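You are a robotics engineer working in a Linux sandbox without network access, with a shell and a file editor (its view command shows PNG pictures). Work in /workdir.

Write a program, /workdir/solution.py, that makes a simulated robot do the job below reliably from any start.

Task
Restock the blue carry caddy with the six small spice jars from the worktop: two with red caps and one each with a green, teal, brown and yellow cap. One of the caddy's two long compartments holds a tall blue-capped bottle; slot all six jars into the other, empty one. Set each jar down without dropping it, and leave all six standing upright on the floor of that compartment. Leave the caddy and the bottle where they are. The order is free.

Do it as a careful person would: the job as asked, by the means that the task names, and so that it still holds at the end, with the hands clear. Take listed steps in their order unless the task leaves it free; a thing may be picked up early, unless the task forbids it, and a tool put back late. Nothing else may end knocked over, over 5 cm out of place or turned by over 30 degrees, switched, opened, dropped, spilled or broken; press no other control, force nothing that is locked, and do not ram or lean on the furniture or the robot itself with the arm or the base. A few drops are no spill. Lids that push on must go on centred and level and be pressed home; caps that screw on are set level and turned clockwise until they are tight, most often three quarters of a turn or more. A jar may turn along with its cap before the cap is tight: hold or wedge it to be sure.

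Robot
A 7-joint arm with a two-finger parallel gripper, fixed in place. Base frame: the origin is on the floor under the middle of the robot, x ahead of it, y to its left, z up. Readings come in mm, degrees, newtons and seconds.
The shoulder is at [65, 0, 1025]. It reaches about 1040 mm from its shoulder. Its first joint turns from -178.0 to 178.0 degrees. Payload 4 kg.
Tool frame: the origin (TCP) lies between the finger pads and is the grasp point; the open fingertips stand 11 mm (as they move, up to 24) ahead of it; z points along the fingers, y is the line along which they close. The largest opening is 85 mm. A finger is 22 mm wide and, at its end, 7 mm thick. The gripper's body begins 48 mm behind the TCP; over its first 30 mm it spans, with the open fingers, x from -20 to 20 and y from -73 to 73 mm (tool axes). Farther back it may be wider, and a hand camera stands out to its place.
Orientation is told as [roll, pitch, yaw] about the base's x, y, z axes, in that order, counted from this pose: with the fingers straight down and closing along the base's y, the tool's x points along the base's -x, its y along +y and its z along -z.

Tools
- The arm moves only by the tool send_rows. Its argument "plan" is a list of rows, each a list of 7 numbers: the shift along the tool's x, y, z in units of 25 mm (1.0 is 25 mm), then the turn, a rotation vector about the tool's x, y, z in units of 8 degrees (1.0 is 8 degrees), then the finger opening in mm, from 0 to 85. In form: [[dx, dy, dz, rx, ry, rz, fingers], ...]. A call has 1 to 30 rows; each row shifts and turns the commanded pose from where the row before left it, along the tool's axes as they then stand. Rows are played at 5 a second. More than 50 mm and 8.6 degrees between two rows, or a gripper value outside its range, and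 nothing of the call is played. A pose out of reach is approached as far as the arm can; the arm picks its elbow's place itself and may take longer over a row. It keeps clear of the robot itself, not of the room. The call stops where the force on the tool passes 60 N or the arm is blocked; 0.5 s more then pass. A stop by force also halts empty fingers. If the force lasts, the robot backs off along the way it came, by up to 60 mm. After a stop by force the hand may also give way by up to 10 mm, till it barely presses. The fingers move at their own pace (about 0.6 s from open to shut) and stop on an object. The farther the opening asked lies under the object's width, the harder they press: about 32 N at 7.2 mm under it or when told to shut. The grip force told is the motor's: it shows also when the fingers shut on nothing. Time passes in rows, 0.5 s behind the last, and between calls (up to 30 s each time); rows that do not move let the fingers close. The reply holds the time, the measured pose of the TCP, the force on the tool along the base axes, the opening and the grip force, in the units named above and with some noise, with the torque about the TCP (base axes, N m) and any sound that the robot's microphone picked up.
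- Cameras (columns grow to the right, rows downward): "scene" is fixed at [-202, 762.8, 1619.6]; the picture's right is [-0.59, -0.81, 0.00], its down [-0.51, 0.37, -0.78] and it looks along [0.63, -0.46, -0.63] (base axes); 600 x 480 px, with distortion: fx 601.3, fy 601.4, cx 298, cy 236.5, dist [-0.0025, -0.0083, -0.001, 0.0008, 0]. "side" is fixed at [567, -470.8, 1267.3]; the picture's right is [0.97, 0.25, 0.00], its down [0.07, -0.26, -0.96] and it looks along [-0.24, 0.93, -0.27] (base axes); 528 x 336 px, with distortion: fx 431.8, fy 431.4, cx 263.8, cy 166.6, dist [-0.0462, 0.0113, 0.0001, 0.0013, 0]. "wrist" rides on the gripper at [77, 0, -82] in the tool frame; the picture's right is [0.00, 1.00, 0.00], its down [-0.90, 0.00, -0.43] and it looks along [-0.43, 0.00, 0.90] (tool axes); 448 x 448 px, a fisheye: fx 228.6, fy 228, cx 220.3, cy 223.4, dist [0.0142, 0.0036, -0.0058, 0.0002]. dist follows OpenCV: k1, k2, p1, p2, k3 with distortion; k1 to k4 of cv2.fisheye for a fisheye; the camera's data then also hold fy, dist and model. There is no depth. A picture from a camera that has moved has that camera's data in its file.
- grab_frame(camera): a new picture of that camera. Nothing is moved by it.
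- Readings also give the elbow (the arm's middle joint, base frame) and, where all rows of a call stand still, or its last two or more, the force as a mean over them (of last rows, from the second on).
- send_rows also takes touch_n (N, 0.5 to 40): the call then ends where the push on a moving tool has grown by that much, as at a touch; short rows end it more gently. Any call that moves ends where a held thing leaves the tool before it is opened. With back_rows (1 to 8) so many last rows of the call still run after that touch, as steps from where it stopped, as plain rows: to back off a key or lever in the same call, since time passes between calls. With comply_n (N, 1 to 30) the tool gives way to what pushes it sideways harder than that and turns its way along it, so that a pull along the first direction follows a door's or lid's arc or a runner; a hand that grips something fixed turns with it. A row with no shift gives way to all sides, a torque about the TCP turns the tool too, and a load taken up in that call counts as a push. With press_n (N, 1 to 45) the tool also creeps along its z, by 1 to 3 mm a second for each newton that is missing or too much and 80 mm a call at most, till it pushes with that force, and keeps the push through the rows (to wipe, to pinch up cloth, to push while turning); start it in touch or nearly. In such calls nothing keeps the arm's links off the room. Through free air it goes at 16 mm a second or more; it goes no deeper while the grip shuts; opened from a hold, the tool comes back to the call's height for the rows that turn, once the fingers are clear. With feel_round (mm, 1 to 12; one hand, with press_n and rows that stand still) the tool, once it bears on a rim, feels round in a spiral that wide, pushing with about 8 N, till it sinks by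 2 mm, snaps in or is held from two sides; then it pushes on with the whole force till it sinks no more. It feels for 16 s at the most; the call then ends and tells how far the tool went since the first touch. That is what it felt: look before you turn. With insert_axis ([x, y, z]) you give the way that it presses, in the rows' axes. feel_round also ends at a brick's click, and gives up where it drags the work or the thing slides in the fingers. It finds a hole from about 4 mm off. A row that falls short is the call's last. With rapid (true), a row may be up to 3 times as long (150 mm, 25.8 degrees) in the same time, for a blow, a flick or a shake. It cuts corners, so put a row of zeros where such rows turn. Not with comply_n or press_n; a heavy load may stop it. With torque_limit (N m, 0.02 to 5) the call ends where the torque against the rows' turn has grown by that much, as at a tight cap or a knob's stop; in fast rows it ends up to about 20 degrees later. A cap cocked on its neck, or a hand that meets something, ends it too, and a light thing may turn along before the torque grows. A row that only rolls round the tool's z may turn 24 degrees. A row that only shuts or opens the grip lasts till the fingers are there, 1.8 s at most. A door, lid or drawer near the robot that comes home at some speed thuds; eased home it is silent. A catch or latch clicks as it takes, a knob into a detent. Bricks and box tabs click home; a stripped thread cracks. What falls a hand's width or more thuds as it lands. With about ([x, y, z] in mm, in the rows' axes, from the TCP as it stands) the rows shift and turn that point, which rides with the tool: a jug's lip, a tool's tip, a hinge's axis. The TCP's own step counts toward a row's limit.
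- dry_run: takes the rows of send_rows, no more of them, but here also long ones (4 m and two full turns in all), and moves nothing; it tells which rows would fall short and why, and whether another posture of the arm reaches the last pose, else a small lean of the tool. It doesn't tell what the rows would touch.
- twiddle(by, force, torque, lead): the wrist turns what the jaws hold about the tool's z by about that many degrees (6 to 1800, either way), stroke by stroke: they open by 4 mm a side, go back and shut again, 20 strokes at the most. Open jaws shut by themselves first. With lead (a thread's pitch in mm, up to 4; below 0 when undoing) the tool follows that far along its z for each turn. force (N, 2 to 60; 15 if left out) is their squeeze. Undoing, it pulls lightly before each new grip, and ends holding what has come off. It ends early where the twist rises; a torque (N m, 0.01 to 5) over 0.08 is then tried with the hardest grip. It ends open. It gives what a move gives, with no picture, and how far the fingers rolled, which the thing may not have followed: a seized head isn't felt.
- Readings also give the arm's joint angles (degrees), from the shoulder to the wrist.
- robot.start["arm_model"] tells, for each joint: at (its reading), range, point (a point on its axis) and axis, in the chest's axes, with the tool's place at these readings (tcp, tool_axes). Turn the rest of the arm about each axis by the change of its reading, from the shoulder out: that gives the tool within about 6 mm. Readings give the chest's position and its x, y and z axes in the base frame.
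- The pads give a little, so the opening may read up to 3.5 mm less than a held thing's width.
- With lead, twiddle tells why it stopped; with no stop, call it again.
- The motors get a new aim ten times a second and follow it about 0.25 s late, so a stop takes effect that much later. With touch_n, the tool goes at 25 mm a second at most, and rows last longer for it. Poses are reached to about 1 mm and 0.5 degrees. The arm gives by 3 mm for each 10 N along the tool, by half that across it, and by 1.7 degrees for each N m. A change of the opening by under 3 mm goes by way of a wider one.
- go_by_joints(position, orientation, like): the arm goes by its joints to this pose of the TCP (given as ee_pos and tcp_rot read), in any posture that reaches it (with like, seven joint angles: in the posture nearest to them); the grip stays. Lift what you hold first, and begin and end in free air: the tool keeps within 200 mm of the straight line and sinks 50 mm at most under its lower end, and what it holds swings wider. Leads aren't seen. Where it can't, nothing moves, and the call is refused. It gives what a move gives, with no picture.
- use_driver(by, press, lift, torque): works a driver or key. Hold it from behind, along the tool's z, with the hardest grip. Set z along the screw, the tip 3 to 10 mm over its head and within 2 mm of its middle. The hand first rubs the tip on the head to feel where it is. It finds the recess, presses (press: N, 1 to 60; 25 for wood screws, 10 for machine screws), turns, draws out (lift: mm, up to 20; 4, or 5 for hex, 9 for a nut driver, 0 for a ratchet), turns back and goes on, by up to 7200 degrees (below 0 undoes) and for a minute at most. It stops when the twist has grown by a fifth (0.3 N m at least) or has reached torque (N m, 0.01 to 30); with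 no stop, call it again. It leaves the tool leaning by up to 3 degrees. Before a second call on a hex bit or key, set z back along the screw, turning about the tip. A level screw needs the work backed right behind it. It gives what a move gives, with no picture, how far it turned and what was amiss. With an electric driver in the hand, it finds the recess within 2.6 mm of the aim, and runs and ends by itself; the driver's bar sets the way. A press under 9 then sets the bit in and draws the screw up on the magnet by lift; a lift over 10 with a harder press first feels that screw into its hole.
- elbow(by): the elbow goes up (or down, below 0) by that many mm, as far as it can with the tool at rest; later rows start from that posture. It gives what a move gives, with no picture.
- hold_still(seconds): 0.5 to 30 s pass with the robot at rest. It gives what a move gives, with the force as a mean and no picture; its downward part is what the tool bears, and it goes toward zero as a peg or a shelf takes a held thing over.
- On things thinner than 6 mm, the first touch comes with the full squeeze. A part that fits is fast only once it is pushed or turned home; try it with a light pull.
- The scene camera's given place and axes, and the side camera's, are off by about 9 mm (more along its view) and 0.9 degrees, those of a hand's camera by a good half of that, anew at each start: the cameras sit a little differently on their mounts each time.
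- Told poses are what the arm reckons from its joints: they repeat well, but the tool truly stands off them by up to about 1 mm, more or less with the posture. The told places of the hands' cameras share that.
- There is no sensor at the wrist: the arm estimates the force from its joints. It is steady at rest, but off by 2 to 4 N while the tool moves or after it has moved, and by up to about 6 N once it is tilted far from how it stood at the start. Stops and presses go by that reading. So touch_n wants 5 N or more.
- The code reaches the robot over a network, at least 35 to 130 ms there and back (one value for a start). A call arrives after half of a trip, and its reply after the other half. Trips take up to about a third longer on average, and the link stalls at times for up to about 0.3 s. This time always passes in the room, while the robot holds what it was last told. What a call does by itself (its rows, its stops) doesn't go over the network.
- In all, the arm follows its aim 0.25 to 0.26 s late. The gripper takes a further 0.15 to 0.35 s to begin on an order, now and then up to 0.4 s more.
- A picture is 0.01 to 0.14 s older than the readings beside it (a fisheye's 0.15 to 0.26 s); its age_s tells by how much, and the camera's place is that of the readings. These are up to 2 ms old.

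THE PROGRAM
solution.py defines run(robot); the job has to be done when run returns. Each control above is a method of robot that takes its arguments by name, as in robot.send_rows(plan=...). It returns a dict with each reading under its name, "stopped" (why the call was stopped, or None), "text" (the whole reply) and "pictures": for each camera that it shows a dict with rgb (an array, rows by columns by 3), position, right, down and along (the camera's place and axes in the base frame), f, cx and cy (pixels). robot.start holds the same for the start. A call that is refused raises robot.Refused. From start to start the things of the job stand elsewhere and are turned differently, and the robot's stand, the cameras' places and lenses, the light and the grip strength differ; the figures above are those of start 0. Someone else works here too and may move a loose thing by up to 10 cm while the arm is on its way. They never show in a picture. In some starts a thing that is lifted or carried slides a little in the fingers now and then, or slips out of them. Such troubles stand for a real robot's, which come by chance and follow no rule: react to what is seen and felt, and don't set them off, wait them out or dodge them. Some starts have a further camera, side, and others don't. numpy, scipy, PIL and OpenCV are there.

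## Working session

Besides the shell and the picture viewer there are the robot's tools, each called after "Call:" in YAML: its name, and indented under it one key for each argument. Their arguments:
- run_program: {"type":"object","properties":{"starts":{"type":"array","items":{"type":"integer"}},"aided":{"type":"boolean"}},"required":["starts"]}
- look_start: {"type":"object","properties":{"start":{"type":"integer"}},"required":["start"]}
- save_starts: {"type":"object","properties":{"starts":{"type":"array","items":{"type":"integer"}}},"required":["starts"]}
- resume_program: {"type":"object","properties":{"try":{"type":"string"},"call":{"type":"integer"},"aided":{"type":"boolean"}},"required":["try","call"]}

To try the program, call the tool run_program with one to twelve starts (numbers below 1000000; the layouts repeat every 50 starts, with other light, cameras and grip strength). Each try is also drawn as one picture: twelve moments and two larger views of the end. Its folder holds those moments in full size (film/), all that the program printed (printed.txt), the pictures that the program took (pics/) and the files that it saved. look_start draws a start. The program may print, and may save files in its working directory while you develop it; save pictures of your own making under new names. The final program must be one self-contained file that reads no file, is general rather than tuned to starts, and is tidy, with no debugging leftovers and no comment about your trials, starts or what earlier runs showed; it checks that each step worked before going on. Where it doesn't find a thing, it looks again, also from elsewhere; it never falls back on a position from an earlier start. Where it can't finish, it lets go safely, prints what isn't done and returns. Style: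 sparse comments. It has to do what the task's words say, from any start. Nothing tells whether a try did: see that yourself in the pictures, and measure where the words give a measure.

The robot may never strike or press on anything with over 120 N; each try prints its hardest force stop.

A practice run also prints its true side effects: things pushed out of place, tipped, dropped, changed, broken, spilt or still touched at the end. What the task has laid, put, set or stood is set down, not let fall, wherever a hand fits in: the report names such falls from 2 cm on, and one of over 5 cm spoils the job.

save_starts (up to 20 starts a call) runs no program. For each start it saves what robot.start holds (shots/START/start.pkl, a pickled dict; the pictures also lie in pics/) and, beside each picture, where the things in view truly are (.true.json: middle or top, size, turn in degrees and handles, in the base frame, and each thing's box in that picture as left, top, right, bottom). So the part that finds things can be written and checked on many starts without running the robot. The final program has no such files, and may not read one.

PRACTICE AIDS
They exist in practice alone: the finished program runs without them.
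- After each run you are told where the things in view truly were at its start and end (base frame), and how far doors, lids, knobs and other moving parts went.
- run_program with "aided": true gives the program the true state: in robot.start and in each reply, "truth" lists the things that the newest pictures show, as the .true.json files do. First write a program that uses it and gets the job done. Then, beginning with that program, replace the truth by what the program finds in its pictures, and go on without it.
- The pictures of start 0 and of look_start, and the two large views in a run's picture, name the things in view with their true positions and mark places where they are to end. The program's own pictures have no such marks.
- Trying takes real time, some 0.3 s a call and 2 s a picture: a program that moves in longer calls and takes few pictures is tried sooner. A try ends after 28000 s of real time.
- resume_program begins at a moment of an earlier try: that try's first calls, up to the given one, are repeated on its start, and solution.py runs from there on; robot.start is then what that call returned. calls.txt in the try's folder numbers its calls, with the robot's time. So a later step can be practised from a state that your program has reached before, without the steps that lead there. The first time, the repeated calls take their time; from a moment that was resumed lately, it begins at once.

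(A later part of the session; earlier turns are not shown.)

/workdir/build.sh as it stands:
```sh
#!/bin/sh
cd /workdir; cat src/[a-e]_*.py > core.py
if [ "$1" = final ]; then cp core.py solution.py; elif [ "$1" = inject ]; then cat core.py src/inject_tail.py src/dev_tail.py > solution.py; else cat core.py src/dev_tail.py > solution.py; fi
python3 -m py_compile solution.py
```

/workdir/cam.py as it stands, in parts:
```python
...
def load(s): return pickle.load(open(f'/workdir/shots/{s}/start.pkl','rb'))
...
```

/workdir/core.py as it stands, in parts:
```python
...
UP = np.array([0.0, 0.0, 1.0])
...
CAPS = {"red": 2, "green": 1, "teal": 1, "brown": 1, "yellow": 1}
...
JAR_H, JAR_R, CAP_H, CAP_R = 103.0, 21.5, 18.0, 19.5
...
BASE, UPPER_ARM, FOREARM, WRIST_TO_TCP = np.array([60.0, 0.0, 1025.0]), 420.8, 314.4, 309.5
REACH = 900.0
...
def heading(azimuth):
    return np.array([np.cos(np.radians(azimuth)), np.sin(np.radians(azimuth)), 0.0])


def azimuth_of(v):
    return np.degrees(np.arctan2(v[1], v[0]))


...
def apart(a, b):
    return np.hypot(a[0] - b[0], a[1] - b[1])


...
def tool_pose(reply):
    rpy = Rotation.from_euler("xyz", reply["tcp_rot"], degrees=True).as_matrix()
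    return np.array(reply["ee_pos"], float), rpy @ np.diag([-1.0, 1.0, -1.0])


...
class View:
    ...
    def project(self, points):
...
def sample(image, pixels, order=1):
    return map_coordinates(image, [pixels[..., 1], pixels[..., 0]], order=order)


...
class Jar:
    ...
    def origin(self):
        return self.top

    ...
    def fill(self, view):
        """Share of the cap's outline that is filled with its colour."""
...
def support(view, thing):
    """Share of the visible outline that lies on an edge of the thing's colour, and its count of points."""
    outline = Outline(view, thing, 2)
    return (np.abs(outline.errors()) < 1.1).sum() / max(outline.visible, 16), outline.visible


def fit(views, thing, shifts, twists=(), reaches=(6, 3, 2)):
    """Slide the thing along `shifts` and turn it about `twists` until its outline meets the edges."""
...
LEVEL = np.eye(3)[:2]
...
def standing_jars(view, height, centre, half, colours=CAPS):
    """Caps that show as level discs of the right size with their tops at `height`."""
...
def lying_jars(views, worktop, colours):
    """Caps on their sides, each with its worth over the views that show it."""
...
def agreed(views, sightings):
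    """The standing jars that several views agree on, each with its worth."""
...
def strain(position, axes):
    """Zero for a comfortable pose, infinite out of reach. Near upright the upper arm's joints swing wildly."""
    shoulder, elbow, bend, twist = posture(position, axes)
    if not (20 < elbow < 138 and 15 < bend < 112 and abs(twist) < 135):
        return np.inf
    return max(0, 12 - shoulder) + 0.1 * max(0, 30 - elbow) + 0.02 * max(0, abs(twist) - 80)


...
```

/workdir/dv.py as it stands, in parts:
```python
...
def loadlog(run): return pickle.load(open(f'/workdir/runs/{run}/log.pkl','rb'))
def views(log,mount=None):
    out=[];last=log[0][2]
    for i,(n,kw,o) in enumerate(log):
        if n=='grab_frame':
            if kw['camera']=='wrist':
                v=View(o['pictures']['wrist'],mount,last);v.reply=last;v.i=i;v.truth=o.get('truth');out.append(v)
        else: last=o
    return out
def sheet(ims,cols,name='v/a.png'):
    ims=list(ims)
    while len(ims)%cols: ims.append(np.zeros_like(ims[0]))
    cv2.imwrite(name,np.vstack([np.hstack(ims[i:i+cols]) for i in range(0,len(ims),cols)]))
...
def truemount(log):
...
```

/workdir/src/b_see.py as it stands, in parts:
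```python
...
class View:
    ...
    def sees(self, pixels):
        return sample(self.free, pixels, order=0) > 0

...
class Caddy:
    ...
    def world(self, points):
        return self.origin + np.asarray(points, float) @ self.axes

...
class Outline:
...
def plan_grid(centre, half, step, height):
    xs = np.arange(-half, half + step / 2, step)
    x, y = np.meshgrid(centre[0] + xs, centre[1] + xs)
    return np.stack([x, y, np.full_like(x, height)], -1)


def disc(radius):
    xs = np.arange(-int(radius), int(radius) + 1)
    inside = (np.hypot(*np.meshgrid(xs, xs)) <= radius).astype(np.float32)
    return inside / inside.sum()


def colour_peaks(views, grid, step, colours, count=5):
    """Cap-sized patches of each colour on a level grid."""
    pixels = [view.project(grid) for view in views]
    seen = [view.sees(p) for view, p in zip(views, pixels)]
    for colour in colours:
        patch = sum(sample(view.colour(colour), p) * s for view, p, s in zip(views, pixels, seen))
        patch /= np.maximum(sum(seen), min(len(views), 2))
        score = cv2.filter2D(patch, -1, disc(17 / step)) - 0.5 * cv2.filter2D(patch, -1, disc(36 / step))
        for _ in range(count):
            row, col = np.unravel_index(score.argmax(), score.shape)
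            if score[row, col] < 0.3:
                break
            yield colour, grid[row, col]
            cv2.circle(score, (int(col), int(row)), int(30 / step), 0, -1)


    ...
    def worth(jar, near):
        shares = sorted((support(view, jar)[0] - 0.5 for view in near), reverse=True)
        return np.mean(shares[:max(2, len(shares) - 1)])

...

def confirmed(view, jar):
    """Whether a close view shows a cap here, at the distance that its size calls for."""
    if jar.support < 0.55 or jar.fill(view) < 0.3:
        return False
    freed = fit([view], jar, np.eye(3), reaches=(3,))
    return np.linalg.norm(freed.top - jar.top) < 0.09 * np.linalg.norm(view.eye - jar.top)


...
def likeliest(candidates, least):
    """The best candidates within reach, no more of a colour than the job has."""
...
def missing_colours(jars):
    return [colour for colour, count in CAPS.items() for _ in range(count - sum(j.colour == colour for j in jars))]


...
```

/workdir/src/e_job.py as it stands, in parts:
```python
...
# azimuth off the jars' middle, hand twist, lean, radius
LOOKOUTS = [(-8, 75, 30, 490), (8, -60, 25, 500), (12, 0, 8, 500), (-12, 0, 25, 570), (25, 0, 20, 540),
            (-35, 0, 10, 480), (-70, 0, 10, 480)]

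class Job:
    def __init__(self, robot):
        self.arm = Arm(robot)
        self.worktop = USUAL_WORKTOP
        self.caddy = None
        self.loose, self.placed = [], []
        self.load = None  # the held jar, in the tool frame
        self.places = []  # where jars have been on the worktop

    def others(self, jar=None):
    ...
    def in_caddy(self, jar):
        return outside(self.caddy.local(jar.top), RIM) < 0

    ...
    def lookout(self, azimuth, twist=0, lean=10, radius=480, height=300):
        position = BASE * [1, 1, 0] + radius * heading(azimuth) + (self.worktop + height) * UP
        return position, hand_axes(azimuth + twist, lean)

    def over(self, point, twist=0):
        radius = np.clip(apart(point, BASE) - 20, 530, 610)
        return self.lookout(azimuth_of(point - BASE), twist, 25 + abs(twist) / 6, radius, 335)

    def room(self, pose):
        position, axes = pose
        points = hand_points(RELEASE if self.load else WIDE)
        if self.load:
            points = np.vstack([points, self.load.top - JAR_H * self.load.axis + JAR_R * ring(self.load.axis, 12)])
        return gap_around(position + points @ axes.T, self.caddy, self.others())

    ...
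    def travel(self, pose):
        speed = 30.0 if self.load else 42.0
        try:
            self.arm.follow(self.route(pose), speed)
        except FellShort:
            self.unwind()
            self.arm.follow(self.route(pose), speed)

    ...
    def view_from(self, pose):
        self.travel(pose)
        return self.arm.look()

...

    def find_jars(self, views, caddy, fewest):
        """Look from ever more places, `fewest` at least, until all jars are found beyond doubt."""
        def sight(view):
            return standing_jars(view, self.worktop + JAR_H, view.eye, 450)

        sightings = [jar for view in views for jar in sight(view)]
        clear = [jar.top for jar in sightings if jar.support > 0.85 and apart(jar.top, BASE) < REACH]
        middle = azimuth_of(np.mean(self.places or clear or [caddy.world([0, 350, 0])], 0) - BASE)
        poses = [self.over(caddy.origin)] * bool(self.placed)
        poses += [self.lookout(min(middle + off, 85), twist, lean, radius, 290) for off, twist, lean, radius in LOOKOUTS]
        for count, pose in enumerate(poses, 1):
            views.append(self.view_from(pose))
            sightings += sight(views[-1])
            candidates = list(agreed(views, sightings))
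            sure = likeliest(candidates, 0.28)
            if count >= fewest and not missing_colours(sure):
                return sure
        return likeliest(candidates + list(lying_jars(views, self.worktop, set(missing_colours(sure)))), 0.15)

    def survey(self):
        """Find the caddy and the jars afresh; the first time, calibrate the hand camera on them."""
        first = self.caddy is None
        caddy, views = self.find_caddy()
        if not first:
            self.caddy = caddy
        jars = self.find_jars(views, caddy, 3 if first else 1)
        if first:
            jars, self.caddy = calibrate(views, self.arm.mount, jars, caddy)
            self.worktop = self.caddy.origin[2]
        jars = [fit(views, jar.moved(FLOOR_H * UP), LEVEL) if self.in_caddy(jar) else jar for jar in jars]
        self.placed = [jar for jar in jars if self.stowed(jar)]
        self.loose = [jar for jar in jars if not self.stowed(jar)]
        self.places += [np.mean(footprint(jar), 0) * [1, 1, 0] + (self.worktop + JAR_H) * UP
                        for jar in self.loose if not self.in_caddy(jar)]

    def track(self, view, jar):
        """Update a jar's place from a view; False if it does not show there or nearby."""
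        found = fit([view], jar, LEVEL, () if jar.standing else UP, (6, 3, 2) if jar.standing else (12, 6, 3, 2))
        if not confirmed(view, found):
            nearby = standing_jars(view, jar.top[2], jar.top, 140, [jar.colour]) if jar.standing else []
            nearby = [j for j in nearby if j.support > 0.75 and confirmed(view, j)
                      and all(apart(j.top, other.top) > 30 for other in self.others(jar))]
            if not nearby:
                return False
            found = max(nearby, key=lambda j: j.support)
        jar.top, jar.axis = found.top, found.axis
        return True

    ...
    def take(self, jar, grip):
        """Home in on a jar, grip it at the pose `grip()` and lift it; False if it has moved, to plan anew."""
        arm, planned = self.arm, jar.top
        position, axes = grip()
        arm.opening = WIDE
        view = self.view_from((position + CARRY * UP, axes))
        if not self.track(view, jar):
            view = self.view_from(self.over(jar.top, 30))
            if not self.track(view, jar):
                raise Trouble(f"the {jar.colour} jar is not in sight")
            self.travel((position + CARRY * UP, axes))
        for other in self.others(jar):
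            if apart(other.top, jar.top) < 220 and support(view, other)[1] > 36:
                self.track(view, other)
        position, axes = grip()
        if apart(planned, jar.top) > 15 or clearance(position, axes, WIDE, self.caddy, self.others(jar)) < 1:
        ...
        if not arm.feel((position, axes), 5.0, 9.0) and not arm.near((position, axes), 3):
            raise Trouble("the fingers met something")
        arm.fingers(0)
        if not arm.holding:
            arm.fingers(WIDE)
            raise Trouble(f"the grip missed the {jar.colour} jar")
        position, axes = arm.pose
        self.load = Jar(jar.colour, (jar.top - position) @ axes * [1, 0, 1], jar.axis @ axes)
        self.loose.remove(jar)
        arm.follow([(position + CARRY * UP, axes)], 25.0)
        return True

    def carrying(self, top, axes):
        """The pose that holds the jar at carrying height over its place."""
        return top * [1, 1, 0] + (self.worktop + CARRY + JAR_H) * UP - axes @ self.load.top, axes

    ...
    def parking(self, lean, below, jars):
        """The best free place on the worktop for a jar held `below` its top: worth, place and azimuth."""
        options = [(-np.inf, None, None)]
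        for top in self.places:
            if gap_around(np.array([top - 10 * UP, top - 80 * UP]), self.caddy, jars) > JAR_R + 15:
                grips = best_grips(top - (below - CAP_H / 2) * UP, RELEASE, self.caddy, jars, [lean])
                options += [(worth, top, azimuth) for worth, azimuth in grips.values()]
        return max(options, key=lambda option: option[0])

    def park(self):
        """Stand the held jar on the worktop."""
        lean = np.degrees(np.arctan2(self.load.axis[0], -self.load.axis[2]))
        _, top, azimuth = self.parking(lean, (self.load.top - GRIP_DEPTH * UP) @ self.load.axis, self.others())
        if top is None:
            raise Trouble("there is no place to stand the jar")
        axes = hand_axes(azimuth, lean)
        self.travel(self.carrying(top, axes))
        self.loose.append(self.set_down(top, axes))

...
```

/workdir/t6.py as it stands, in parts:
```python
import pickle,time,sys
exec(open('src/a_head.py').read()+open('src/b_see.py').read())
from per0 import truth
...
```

```bash
cd /workdir && cat > dv2.py <<'E'
from dv import *
import re,os
def calib(run):
    f=f'v/c_{run}.pkl'
    if not os.path.exists(f): pickle.dump(truemount(loadlog(run)),open(f,'wb'))
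    return pickle.load(open(f,'rb'))
def surveys(run):
    """(views, true jars) of each re-survey"""
    log=loadlog(run);m,js,c=calib(run);V=views(log,m)
    ends=[int(x) for x in re.findall(r'survey @ (\d+)',open(f'runs/{run}/printed.txt').read())]
    out=[]
    for e in ends[1:]:
        W=[]
        for v in [v for v in V if v.i<e][::-1]:
            if v.reply['ee_pos'][2]<1192 or abs(v.reply['opening']-58)>3: break
            W.insert(0,v)
        T={}
        for v in W:
            for x in v.truth or []:
                if x['name']=='lid' and 39 in x['size']: T[tuple(np.round(np.array(x['centre'])/8))]=x
        out.append((e,W,list(T.values()),c))
    return out
E
cat > t19.py <<'E'
from dv2 import *
import sys
for run in sys.argv[1:]:
    for e,W,T,c in surveys(run):
        if len(W)<5: continue
        S=[j for v in W for j in standing_jars(v,c.origin[2]+JAR_H,v.eye,450)]
        cand=sorted(agreed(W,S),key=lambda p:-p[0]);seen=[]
        print(run,e,len(W),'truth',[(x['centre'],x['tilt']) for x in T if x['centre'][2]<1000])
        for w,j in cand:
            if all(apart(j.top,o.top)>20 for o in seen) and apart(j.top,BASE)<900:
                seen.append(j);ok=any(apart(j.top,x['centre'])<10 for x in T)
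                if not ok or w<0.3: print('   standing',round(w,2),j.colour,j.top.round(),ok)
        print('   missed',[x['centre'] for x in T if x['centre'][2]>1000 and not any(apart(j.top,x['centre'])<10 for j in seen)])
        for w,j in sorted(lying_jars(W,c.origin[2],CAPS),key=lambda p:-p[0])[:3]:
            print('   lying',round(w,2),j.colour,(j.top-9*j.axis).round(),round(azimuth_of(j.axis)),any(apart(j.top-9*j.axis,x['centre'])<10 for x in T))
E
(python3 t19.py 010_start32 010_start34 010_start35 > v/o1 & python3 t19.py 010_start38 010_start39 > v/o2; wait); cat v/o1 v/o2
```

```text
010_start32 87 10 truth [([78.0, 496.0, 932.0], 90)]
   standing 0.11 brown [ 569.  433. 1012.] False
   standing 0.1 brown [ 625.  378. 1012.] False
   standing 0.07 brown [ 527.  571. 1012.] False
   missed []
   lying 0.4 yellow [ 79. 495. 930.] 175 True
   lying 0.1 brown [153. 496. 930.] 83 False
   lying -0.0 brown [620. 417. 930.] -132 False
010_start32 137 10 truth [([364.0, 577.0, 932.0], 90)]
   standing 0.1 brown [ 625.  378. 1012.] False
   standing 0.07 brown [ 495.  670. 1012.] False
   standing 0.04 brown [ 526.  573. 1012.] False
   missed []
   lying 0.46 yellow [365. 577. 930.] 136 True
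   lying 0.03 brown [575. 708. 930.] 66 False
   lying -0.05 brown [618. 678. 930.] 92 False
010_start32 210 10 truth [([364.0, 577.0, 932.0], 90)]
   standing 0.07 brown [ 573.  433. 1012.] False
   standing 0.06 brown [ 496.  669. 1012.] False
   missed []
   lying 0.45 yellow [365. 577. 930.] 137 True
   lying 0.03 brown [569. 711. 930.] 85 False
   lying -0.02 brown [617. 680. 930.] -132 False
010_start32 231 20 truth [([364.0, 577.0, 932.0], 90)]
   standing 0.08 brown [ 572.  432. 1012.] False
   standing 0.06 brown [ 496.  669. 1012.] False
   standing 0.05 brown [ 627.  582. 1012.] False
   standing 0.05 brown [ 630.  378. 1012.] False
   standing 0.03 brown [ 594.  477. 1012.] False
   standing 0.03 brown [ 563.  595. 1012.] False
   standing 0.02 brown [ 549.  622. 1012.] False
   missed []
   lying 0.49 yellow [364. 577. 930.] 137 True
   lying 0.05 brown [562. 709. 930.] 100 False
   lying -0.02 brown [637. 408. 930.] 143 False
010_start34 120 10 truth [([80.0, 381.0, 930.0], 91)]
   standing 0.04 brown [ 505.  437. 1012.] False
   standing 0.03 brown [ 464.  565. 1012.] False
   standing 0.03 brown [ 533.  415. 1012.] False
   missed [[334.0, 217.0, 1004.0]]
   lying 0.39 red [ 82. 380. 931.] -170 True
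   lying -0.0 brown [547. 678. 931.] -66 False
   lying -0.01 brown [498. 710. 931.] 90 False
010_start35 58 5 truth []
   standing 0.09 brown [ 465.  567. 1012.] False
   standing 0.06 green [ 151.  749. 1012.] False
   missed []
   lying 0.16 green [ 39. 876. 931.] 63 False
   lying 0.16 brown [563. 413. 931.] -56 False
   lying 0.11 brown [425. 642. 931.] -128 False
010_start35 96 10 truth [([283.0, 444.0, 932.0], 90)]
   standing 0.09 brown [ 465.  568. 1012.] False
   standing 0.04 brown [ 516.  429. 1012.] False
   standing 0.04 brown [ 561.  377. 1012.] False
   standing 0.04 brown [ 459.  665. 1012.] False
   missed []
   lying 0.11 green [ 37. 878. 931.] 57 False
   lying 0.08 brown [505. 708. 931.] 63 False
   lying 0.03 red [312. 178. 931.] -36 False
010_start35 188 10 truth [([283.0, 444.0, 932.0], 90)]
   standing 0.08 brown [ 467.  567. 1012.] False
   standing 0.02 brown [ 563.  374. 1012.] False
   standing 0.02 brown [ 461.  664. 1012.] False
   missed []
   lying 0.4 green [282. 443. 931.] 106 True
   lying 0.05 brown [505. 707. 931.] -48 False
   lying 0.04 green [ 69. 854. 931.] 137 False
010_start38 105 10 truth [([665.0, 435.0, 932.0], 90)]
   standing 0.08 brown [ 565.  499. 1013.] False
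   standing 0.02 brown [ 593.  473. 1013.] False
   missed []
   lying 0.04 brown [616. 751. 931.] -78 False
   lying -0.01 brown [568. 780. 931.] 86 False
   lying -0.01 green [187. 890. 931.] -38 False
010_start38 161 10 truth [([665.0, 435.0, 932.0], 90)]
   standing 0.11 brown [ 571.  493. 1013.] False
   standing 0.08 brown [ 628.  447. 1013.] False
   standing 0.05 brown [ 585.  479. 1013.] False
   standing 0.04 brown [ 533.  639. 1013.] False
   missed []
   lying 0.35 red [663. 433. 931.] 15 True
   lying -0.01 green [187. 892. 931.] -115 False
   lying -0.01 brown [575. 776. 931.] 78 False
010_start38 182 20 truth [([665.0, 435.0, 932.0], 90)]
   standing 0.09 brown [ 573.  492. 1013.] False
   standing 0.07 brown [ 628.  447. 1013.] False
   standing 0.04 brown [ 589.  477. 1013.] False
   standing 0.03 brown [ 534.  637. 1013.] False
   missed []
   lying 0.36 red [663. 434. 931.] 14 True
   lying 0.02 brown [618. 749. 931.] 92 False
   lying 0.01 brown [576. 776. 931.] 79 False
010_start39 67 10 truth [([557.0, 261.0, 932.0], 90)]
   standing 0.16 green [ 239.  775. 1011.] False
   standing 0.1 brown [ 605.  462. 1011.] False
   standing 0.06 brown [ 568.  603. 1011.] False
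   standing 0.06 brown [ 625.  444. 1011.] False
   standing 0.04 brown [ 657.  407. 1011.] False
   missed []
   lying 0.11 green [213. 849. 930.] -56 False
   lying 0.06 brown [653. 714. 930.] 93 False
   lying 0.01 green [214. 849. 930.] -49 False
010_start39 93 11 truth [([557.0, 261.0, 932.0], 90)]
   standing 0.1 brown [ 654.  412. 1011.] False
   standing 0.08 brown [ 611.  455. 1011.] False
   standing 0.06 brown [ 564.  607. 1011.] False
   missed []
   lying 0.09 green [214. 849. 930.] -44 False
   lying 0.05 green [214. 850. 930.] -43 False
   lying 0.04 brown [606. 745. 930.] -103 False
010_start39 182 10 truth [([557.0, 261.0, 932.0], 90)]
   standing 0.16 green [ 233.  777. 1011.] False
   standing 0.07 brown [ 611.  455. 1011.] False
   standing 0.07 brown [ 584.  654. 1011.] False
   standing 0.06 brown [ 570.  604. 1011.] False
   standing 0.03 brown [ 676.  431. 1011.] False
   missed []
   lying 0.11 green [214. 849. 930.] -38 False
   lying 0.1 green [215. 850. 930.] -40 False
   lying 0.05 brown [652. 714. 930.] -102 False
010_start39 208 11 truth [([557.0, 261.0, 932.0], 90)]
   standing 0.13 green [ 230.  780. 1011.] False
   standing 0.1 brown [ 654.  413. 1011.] False
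   standing 0.08 brown [ 605.  461. 1011.] False
   standing 0.07 brown [ 591.  649. 1011.] False
   standing 0.05 green [ 199.  810. 1011.] False
   standing 0.03 brown [ 569.  605. 1011.] False
   missed []
   lying 0.06 green [214. 849. 930.] -42 False
   lying 0.04 green [215. 850. 930.] -38 False
   lying 0.03 brown [609. 743. 930.] 31 False
010_start39 229 21 truth [([557.0, 261.0, 932.0], 90)]
   standing 0.12 green [ 228.  781. 1011.] False
   standing 0.09 brown [ 656.  413. 1011.] False
   standing 0.09 brown [ 604.  462. 1011.] False
   standing 0.05 brown [ 590.  645. 1011.] False
   standing 0.04 brown [ 566.  572. 1011.] False
   standing 0.04 brown [ 569.  605. 1011.] False
   standing 0.03 brown [ 530.  707. 1011.] False
   standing 0.03 brown [ 494.  654. 1011.] False
   standing 0.03 green [ 199.  810. 1011.] False
   missed []
   lying 0.16 green [213. 849. 930.] -42 False
   lying 0.15 green [213. 849. 930.] -43 False
   lying 0.07 green [175. 876. 930.] -128 False
```

```bash
cd /workdir && cat > t20.py <<'E'
from dv2 import *
ims=[]
for run,k,pt in (('010_start34',0,[334,217,1012]),('010_start39',0,[557,261,932])):
    e,W,T,c=surveys(run)[k]
    for v in W:
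        im=img(v,.75);p=v.project(np.array(pt,float))
        cv2.circle(im,tuple((p*.75).astype(int)),16,(255,0,255),1);ims.append(im)
        if pt[2]>1000:
            f=fit([v],Jar('red',np.array(pt,float)),LEVEL);print(v.i,round(f.support,2),support(v,f)[1],round(f.fill(v),2),[ (j.top.round(),j.support) for j in standing_jars(v,1012,v.eye,450,['red']) if apart(j.top,pt)<30])
sheet(ims,5)
E
python3 t20.py
```

```text
101 0.0 28 0.0 []
103 0.0 0 0.0 []
105 0.0 0 0.0 []
107 0.0 0 0.0 []
109 1.0 48 1.0 [(array([ 334.,  217., 1012.]), np.float64(1.0))]
111 0.0 0 0.0 []
113 0.54 48 0.76 []
115 0.0 0 0.0 []
117 0.0 0 0.0 []
119 0.0 0 0.0 []
```

View /workdir/v/a.png

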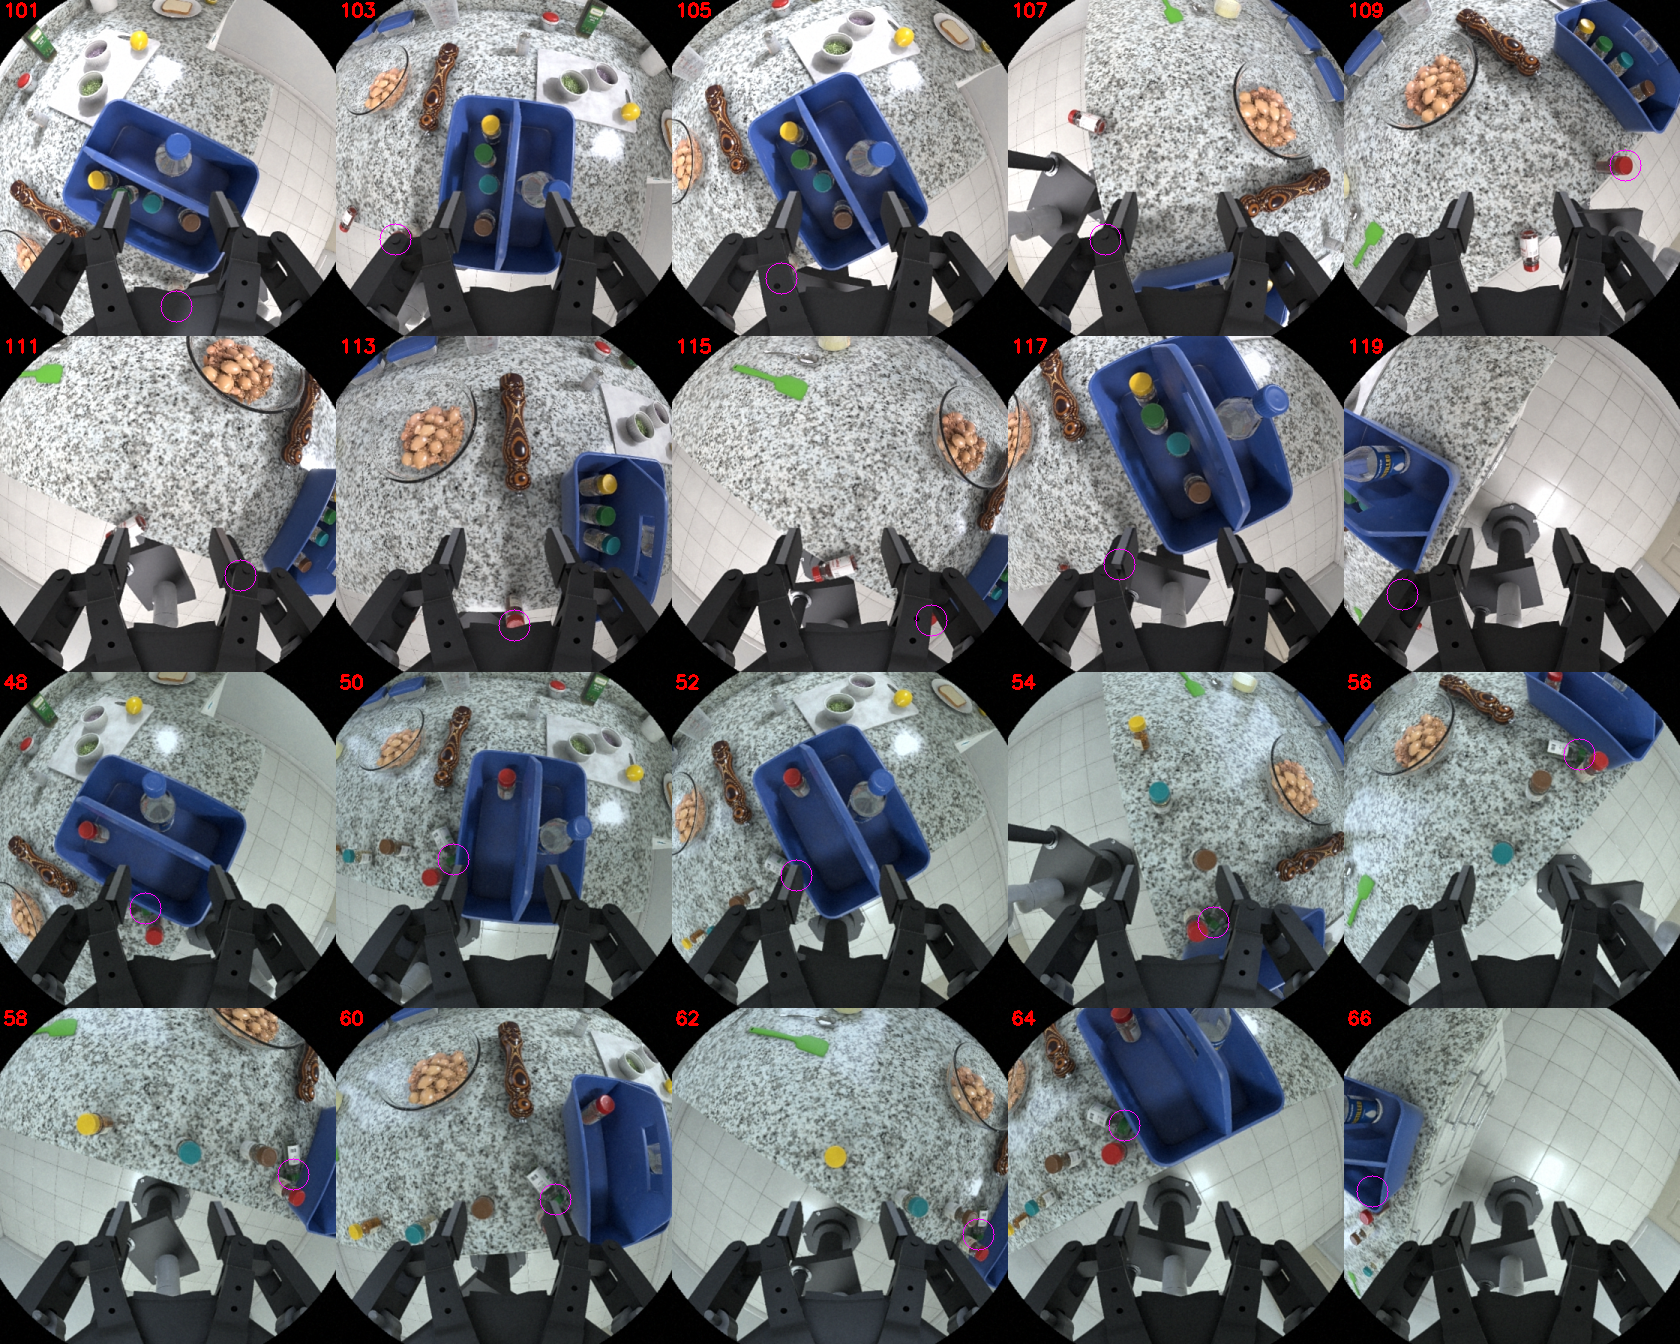

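```bash
cd /workdir && cat > t21.py <<'E'
from dv2 import *
import glob,itertools
log=loadlog('010_start34');v0=views(log,np.zeros(6))[3];p0,a0=tool_pose(v0.reply)
pic=v0.picture
free=cv2.erode(v0.free,np.ones((25,25),np.uint8))
def cover(pose,pts):
    p,a=pose
    q=p0+((pts-p)@a)@a0.T
    px=v0.project(q)
    d=np.linalg.norm(q-v0.eye,axis=1)
    return (sample(free,px,0)>0)&(d<430)
J=[];off=[]
for d in sorted(glob.glob('runs/00[7-9]_*')):
    m,js,c=calib(d.split('/')[1]);T=np.array([j.top for j in js]);mid=azimuth_of(T.mean(0)-BASE)
    J+=[(azimuth_of(t-BASE)-mid,apart(t,BASE),azimuth_of(t-BASE)) for t in T]
J=np.array(J);print(np.percentile(J,[0,2,50,98,100],axis=0).round())
G=np.array([[a,r] for a in range(-40,41,4) for r in range(300,801,25)])
pts=np.array([BASE*[1,1,0]+r*heading(a)+1005*UP for a,r in G])
class R: start=log[0][2]
job=Job(R())
def show(L):
    n=sum(cover(job.lookout(o,t,l,r,290),pts).astype(int) for o,t,l,r in L)
    print('\n'.join(''.join(map(str,row)) for row in n.reshape(21,-1).T[::-2]));print()
    return n
show(LOOKOUTS[:3]);
C=[(o,t,l,r) for o in (-24,-16,-8,0,8,16,24) for t in (-80,-55,-30,0,30,55,80) for l in (0,10,20,30) for r in (400,430,460,500,540,580,620) if strain(*job.lookout(o,t,l,r,290))<1]
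M=np.array([cover(job.lookout(*c,290),pts) for c in C]).astype(int);print(len(C))
val=np.array([0,1,2.6,3,3.1,3.1,3.1,3.1,3.1])
best=(0,)
rng=np.random.default_rng(0)
for trial in range(30):
    S=list(rng.integers(len(C),size=4))
    for it in range(12):
        k=it%4;n=M[[s for i,s in enumerate(S) if i!=k]].sum(0)
        S[k]=val[n+M].sum(1).argmax()
    best=max(best,(val[M[S].sum(0)].mean(),[C[s] for s in S]))
print(best);show(best[1])
E
python3 t21.py
```

```text
[[-29. 331.  -6.]
 [-25. 346.  28.]
 [ -1. 526.  55.]
 [ 27. 677.  84.]
 [ 30. 755.  91.]]
000000000211110000000
000000122333322211000
000000133333333211110
000001223333332211111
000011222333322221111
000123233333332222111
000223333333333333211
000222222223333322100
000122111102223322200
000111111012222221100
000011111112222222000

735
(np.float64(2.355328798185942), [(8, 80, 20, 540), (-8, -80, 20, 540), (-8, -55, 20, 460), (8, 55, 20, 460)])
000111111121111111000
001122222222222221100
012222223222322222210
122222223222322222221
222222333343333222222
222222333323333222222
222223333343333322222
222223342222243322222
222233332222233332222
222232221121122232222
122211221101122112221
```

```bash
cd /workdir && python3 - <<'E'
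s=open('src/b_see.py').read()
a=s.index('def colour_peaks(')
b=s.index('def confirmed(')
s=s[:a]+'''def colour_peaks(view, centre, half, height, colours):
    """Cap-sized patches of each colour in a level square."""
    step = 3.0
    grid = plan_grid(centre, half, step, height)
    pixels = view.project(grid)
    seen = view.sees(pixels)
    for colour in colours:
        patch = sample(view.colour(colour), pixels) * seen
        score = cv2.filter2D(patch, -1, disc(17 / step)) - 0.5 * cv2.filter2D(patch, -1, disc(36 / step))
        for _ in range(6):
            row, col = np.unravel_index(score.argmax(), score.shape)
            if score[row, col] < 0.3:
                break
            yield colour, grid[row, col]
            cv2.circle(score, (int(col), int(row)), int(30 / step), 0, -1)


def standing_jars(view, height, centre, half, colours=CAPS):
    """Caps that show as level discs of the right size with their tops at `height`."""
    jars = []
    for colour, point in colour_peaks(view, centre, half, height - CAP_H / 2, colours):
        jar = fit([view], Jar(colour, point + CAP_H / 2 * UP), LEVEL)
        if jar.support > 0.55 and jar.fill(view) > 0.5 and all(apart(jar.top, j.top) > 25 for j in jars):
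            jars.append(jar)
    return jars


def lying_jars(views, worktop, colours):
    """Caps on their sides that several views agree on, each with its worth."""
    peaks = [(view, *peak) for view in views for peak in colour_peaks(view, view.eye, 450, worktop + JAR_R, colours)]
    groups = [[(view, p) for view, c, p in peaks if c == colour and apart(p, point) < 14] for _, colour, point in peaks]
    tried = []
    for (_, colour, _), group in sorted(zip(peaks, groups), key=lambda pair: -len(pair[1])):
        point = np.mean([p for _, p in group], 0)
        if len(group) > 1 and apart(point, BASE) < REACH and all(apart(point, p) > 25 for p in tried):
            tried.append(point)
            near = sorted((view for view, _ in group), key=lambda view: np.linalg.norm(view.eye - point))[:5]
            jars = [fit(near, Jar(colour, point + CAP_H / 2 * heading(yaw), heading(yaw)), LEVEL, UP)
                    for yaw in range(0, 360, 30)]
            worths = [sum(support(view, jar)[0] - 0.45 for view in near) / max(len(near), 3) for jar in jars]
            yield max(worths), jars[int(np.argmax(worths))]


'''+s[b:]
open('src/b_see.py','w').write(s)

s=open('src/e_job.py').read()
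s=s.replace('''LOOKOUTS = [(-8, 75, 30, 490), (8, -60, 25, 500), (12, 0, 8, 500), (-12, 0, 25, 570), (25, 0, 20, 540),
            (-35, 0, 10, 480), (-70, 0, 10, 480)]''','''LOOKOUTS = [(8, 55, 20, 460), (8, 80, 20, 540), (-8, -55, 20, 460), (-8, -80, 20, 540), (0, 0, 0, 430),
            (25, 0, 20, 560), (-10, 0, 25, 580), (-35, 0, 10, 480), (-70, 0, 10, 480)]''')
s=s.replace('''        self.places = []  # where jars have been on the worktop
''','''        self.middle = None  # azimuth of the loose jars
        self.vacated = []  # where jars were taken from the worktop
''')
s=s.replace('''    def room(self, pose):''','''    def beside(self, point, twist):
        radius = np.clip(apart(point, BASE), 420, 620)
        return self.lookout(azimuth_of(point - BASE), twist, 10, radius, 285)

    def room(self, pose):''')
a=s.index('    def find_jars(')
b=s.index('    def survey(')
s=s[:a]+'''    def find_jars(self, views, caddy, fewest):
        """Look from ever more places, `fewest` at least, until all jars are found beyond doubt."""
        def sight(view):
            return standing_jars(view, self.worktop + JAR_H, view.eye, 450)

        def look(pose):
            views.append(self.view_from(pose))
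            sightings.extend(sight(views[-1]))

        sightings = [jar for view in views for jar in sight(view)]
        if self.middle is None:
            clear = [jar.top for jar in sightings if jar.support > 0.85 and apart(jar.top, BASE) < REACH]
            self.middle = azimuth_of(np.mean(clear + [caddy.world([0, 350, 0])], 0) - BASE)
        poses = [self.over(caddy.origin)] * bool(self.placed)
        poses += [self.lookout(self.middle + off, twist, lean, radius, 290) for off, twist, lean, radius in LOOKOUTS]
        for count, pose in enumerate(poses, 1):
            look(pose)
            sure = likeliest(agreed(views, sightings), 0.28)
            missing = missing_colours(sure)
            if count >= fewest and not missing:
                return sure

        leads = [(jar.support - 0.65, jar) for jar in sightings if jar.colour in missing]
        leads += lying_jars(views, self.worktop, set(missing))
        visited = list(sure)
        for _, lead in sorted(leads, key=lambda pair: -pair[0]):
            if (len(visited) < len(sure) + len(missing) + 2 and apart(lead.top, BASE) < REACH
                    and all(apart(lead.top, jar.top) > 35 for jar in visited)):
                visited.append(lead)
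                look(self.beside(lead.top, -60))
                look(self.beside(lead.top, 60))
        return likeliest([*agreed(views, sightings), *lying_jars(views, self.worktop, set(missing))], 0.22)

'''+s[b:]
s=s.replace("jars = self.find_jars(views, caddy, 3 if first else 1)","jars = self.find_jars(views, caddy, 4 if first else 1)")
a=s.index("        self.places += [")
b=s.index("\n    def track(")
s=s[:a]+s[b:]
s=s.replace("view = self.view_from(self.over(jar.top, 30))","view = self.view_from(self.beside(jar.top, 60))")
s=s.replace('''        self.loose.remove(jar)
''','''        self.loose.remove(jar)
        if jar.standing and not self.in_caddy(jar):
            self.vacated.append(jar.top)
''')
s=s.replace("for top in self.places:","for top in self.vacated:")
s=s.replace('''        self.travel(self.carrying(top, axes))
        self.loose.append''','''        self.vacated = [place for place in self.vacated if place is not top]
        self.travel(self.carrying(top, axes))
        self.loose.append''')
open('src/e_job.py','w').write(s)
E
./build.sh; sed -i 's/        cand=sorted(agreed(W,S).*/        cand=[];seen=[]/; /missed/d; /S=\[j for v in W/d; s/lying_jars(W,c.origin\[2\],CAPS)/lying_jars(W[:11],c.origin[2],CAPS)/' t19.py
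time ( (python3 t19.py 010_start32 010_start34 010_start35 > v/o1 & python3 t19.py 010_start38 010_start39 > v/o2; wait); cat v/o1 v/o2 )
```

```text
010_start32 87 10 truth [([78.0, 496.0, 932.0], 90)]
   lying 0.45 yellow [ 79. 495. 930.] 175 True
   lying 0.19 brown [705. 493. 930.] -152 False
   lying 0.18 brown [651. 638. 930.] -66 False
010_start32 137 10 truth [([364.0, 577.0, 932.0], 90)]
   lying 0.48 yellow [365. 577. 930.] 136 True
   lying 0.19 brown [652. 638. 930.] -65 False
   lying 0.16 brown [705. 492. 930.] -149 False
010_start32 210 10 truth [([364.0, 577.0, 932.0], 90)]
   lying 0.49 yellow [365. 577. 930.] 135 True
   lying 0.19 brown [651. 638. 930.] -66 False
   lying 0.08 brown [545. 702. 930.] 91 False
010_start32 231 20 truth [([364.0, 577.0, 932.0], 90)]
   lying 0.49 yellow [365. 577. 930.] 135 True
   lying 0.19 brown [651. 638. 930.] -66 False
   lying 0.09 brown [678. 453. 930.] -60 False
010_start34 120 10 truth [([80.0, 381.0, 930.0], 91)]
   lying 0.45 red [ 82. 380. 931.] -168 True
   lying 0.16 brown [732. 561. 931.] 73 False
   lying 0.12 brown [468. 693. 931.] 163 False
010_start35 58 5 truth []
   lying 0.2 brown [672. 535. 931.] -29 False
   lying 0.19 brown [730. 561. 931.] 73 False
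   lying 0.14 brown [633. 493. 931.] -142 False
010_start35 96 10 truth [([283.0, 444.0, 932.0], 90)]
   lying 0.46 green [282. 443. 931.] 106 True
   lying 0.17 brown [676. 538. 931.] 137 False
   lying 0.16 brown [747. 593. 931.] -56 False
010_start35 188 10 truth [([283.0, 444.0, 932.0], 90)]
   lying 0.46 green [282. 443. 931.] 106 True
   lying 0.2 brown [677. 538. 931.] 125 False
   lying 0.15 brown [731. 561. 931.] 74 False
010_start38 105 10 truth [([665.0, 435.0, 932.0], 90)]
   lying 0.25 red [662. 433. 931.] 12 True
   lying 0.1 brown [704. 564. 931.] -155 False
   lying 0.06 brown [574. 660. 931.] -96 False
010_start38 161 10 truth [([665.0, 435.0, 932.0], 90)]
   lying 0.39 red [663. 434. 931.] 14 True
   lying 0.1 red [591. 416. 931.] 102 False
   lying 0.06 brown [572. 647. 931.] 20 False
010_start38 182 20 truth [([665.0, 435.0, 932.0], 90)]
   lying 0.39 red [663. 434. 931.] 14 True
   lying 0.1 red [591. 416. 931.] 102 False
   lying 0.06 brown [704. 565. 931.] -153 False
010_start39 67 10 truth [([557.0, 261.0, 932.0], 90)]
   lying 0.2 green [557. 261. 930.] -98 True
   lying 0.16 brown [741. 516. 930.] -41 False
   lying 0.11 green [214. 849. 930.] -44 False
010_start39 93 11 truth [([557.0, 261.0, 932.0], 90)]
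   lying 0.28 green [556. 261. 930.] -103 True
   lying 0.12 brown [740. 518. 930.] -41 False
   lying 0.06 green [214. 849. 930.] -41 False
010_start39 182 10 truth [([557.0, 261.0, 932.0], 90)]
   lying 0.29 green [556. 261. 930.] -105 True
   lying 0.11 brown [733. 512. 930.] 170 False
   lying 0.11 green [214. 849. 930.] -41 False
010_start39 208 11 truth [([557.0, 261.0, 932.0], 90)]
   lying 0.26 green [557. 262. 930.] -100 True
   lying 0.07 brown [738. 535. 930.] 168 False
   lying 0.06 brown [684. 503. 930.] -24 False
010_start39 229 21 truth [([557.0, 261.0, 932.0], 90)]
   lying 0.26 green [557. 262. 930.] -100 True
   lying 0.07 brown [738. 535. 930.] 168 False
   lying 0.06 brown [684. 503. 930.] -24 False
real	1m42.143s
user	3m14.427s
sys	0m0.772s
```

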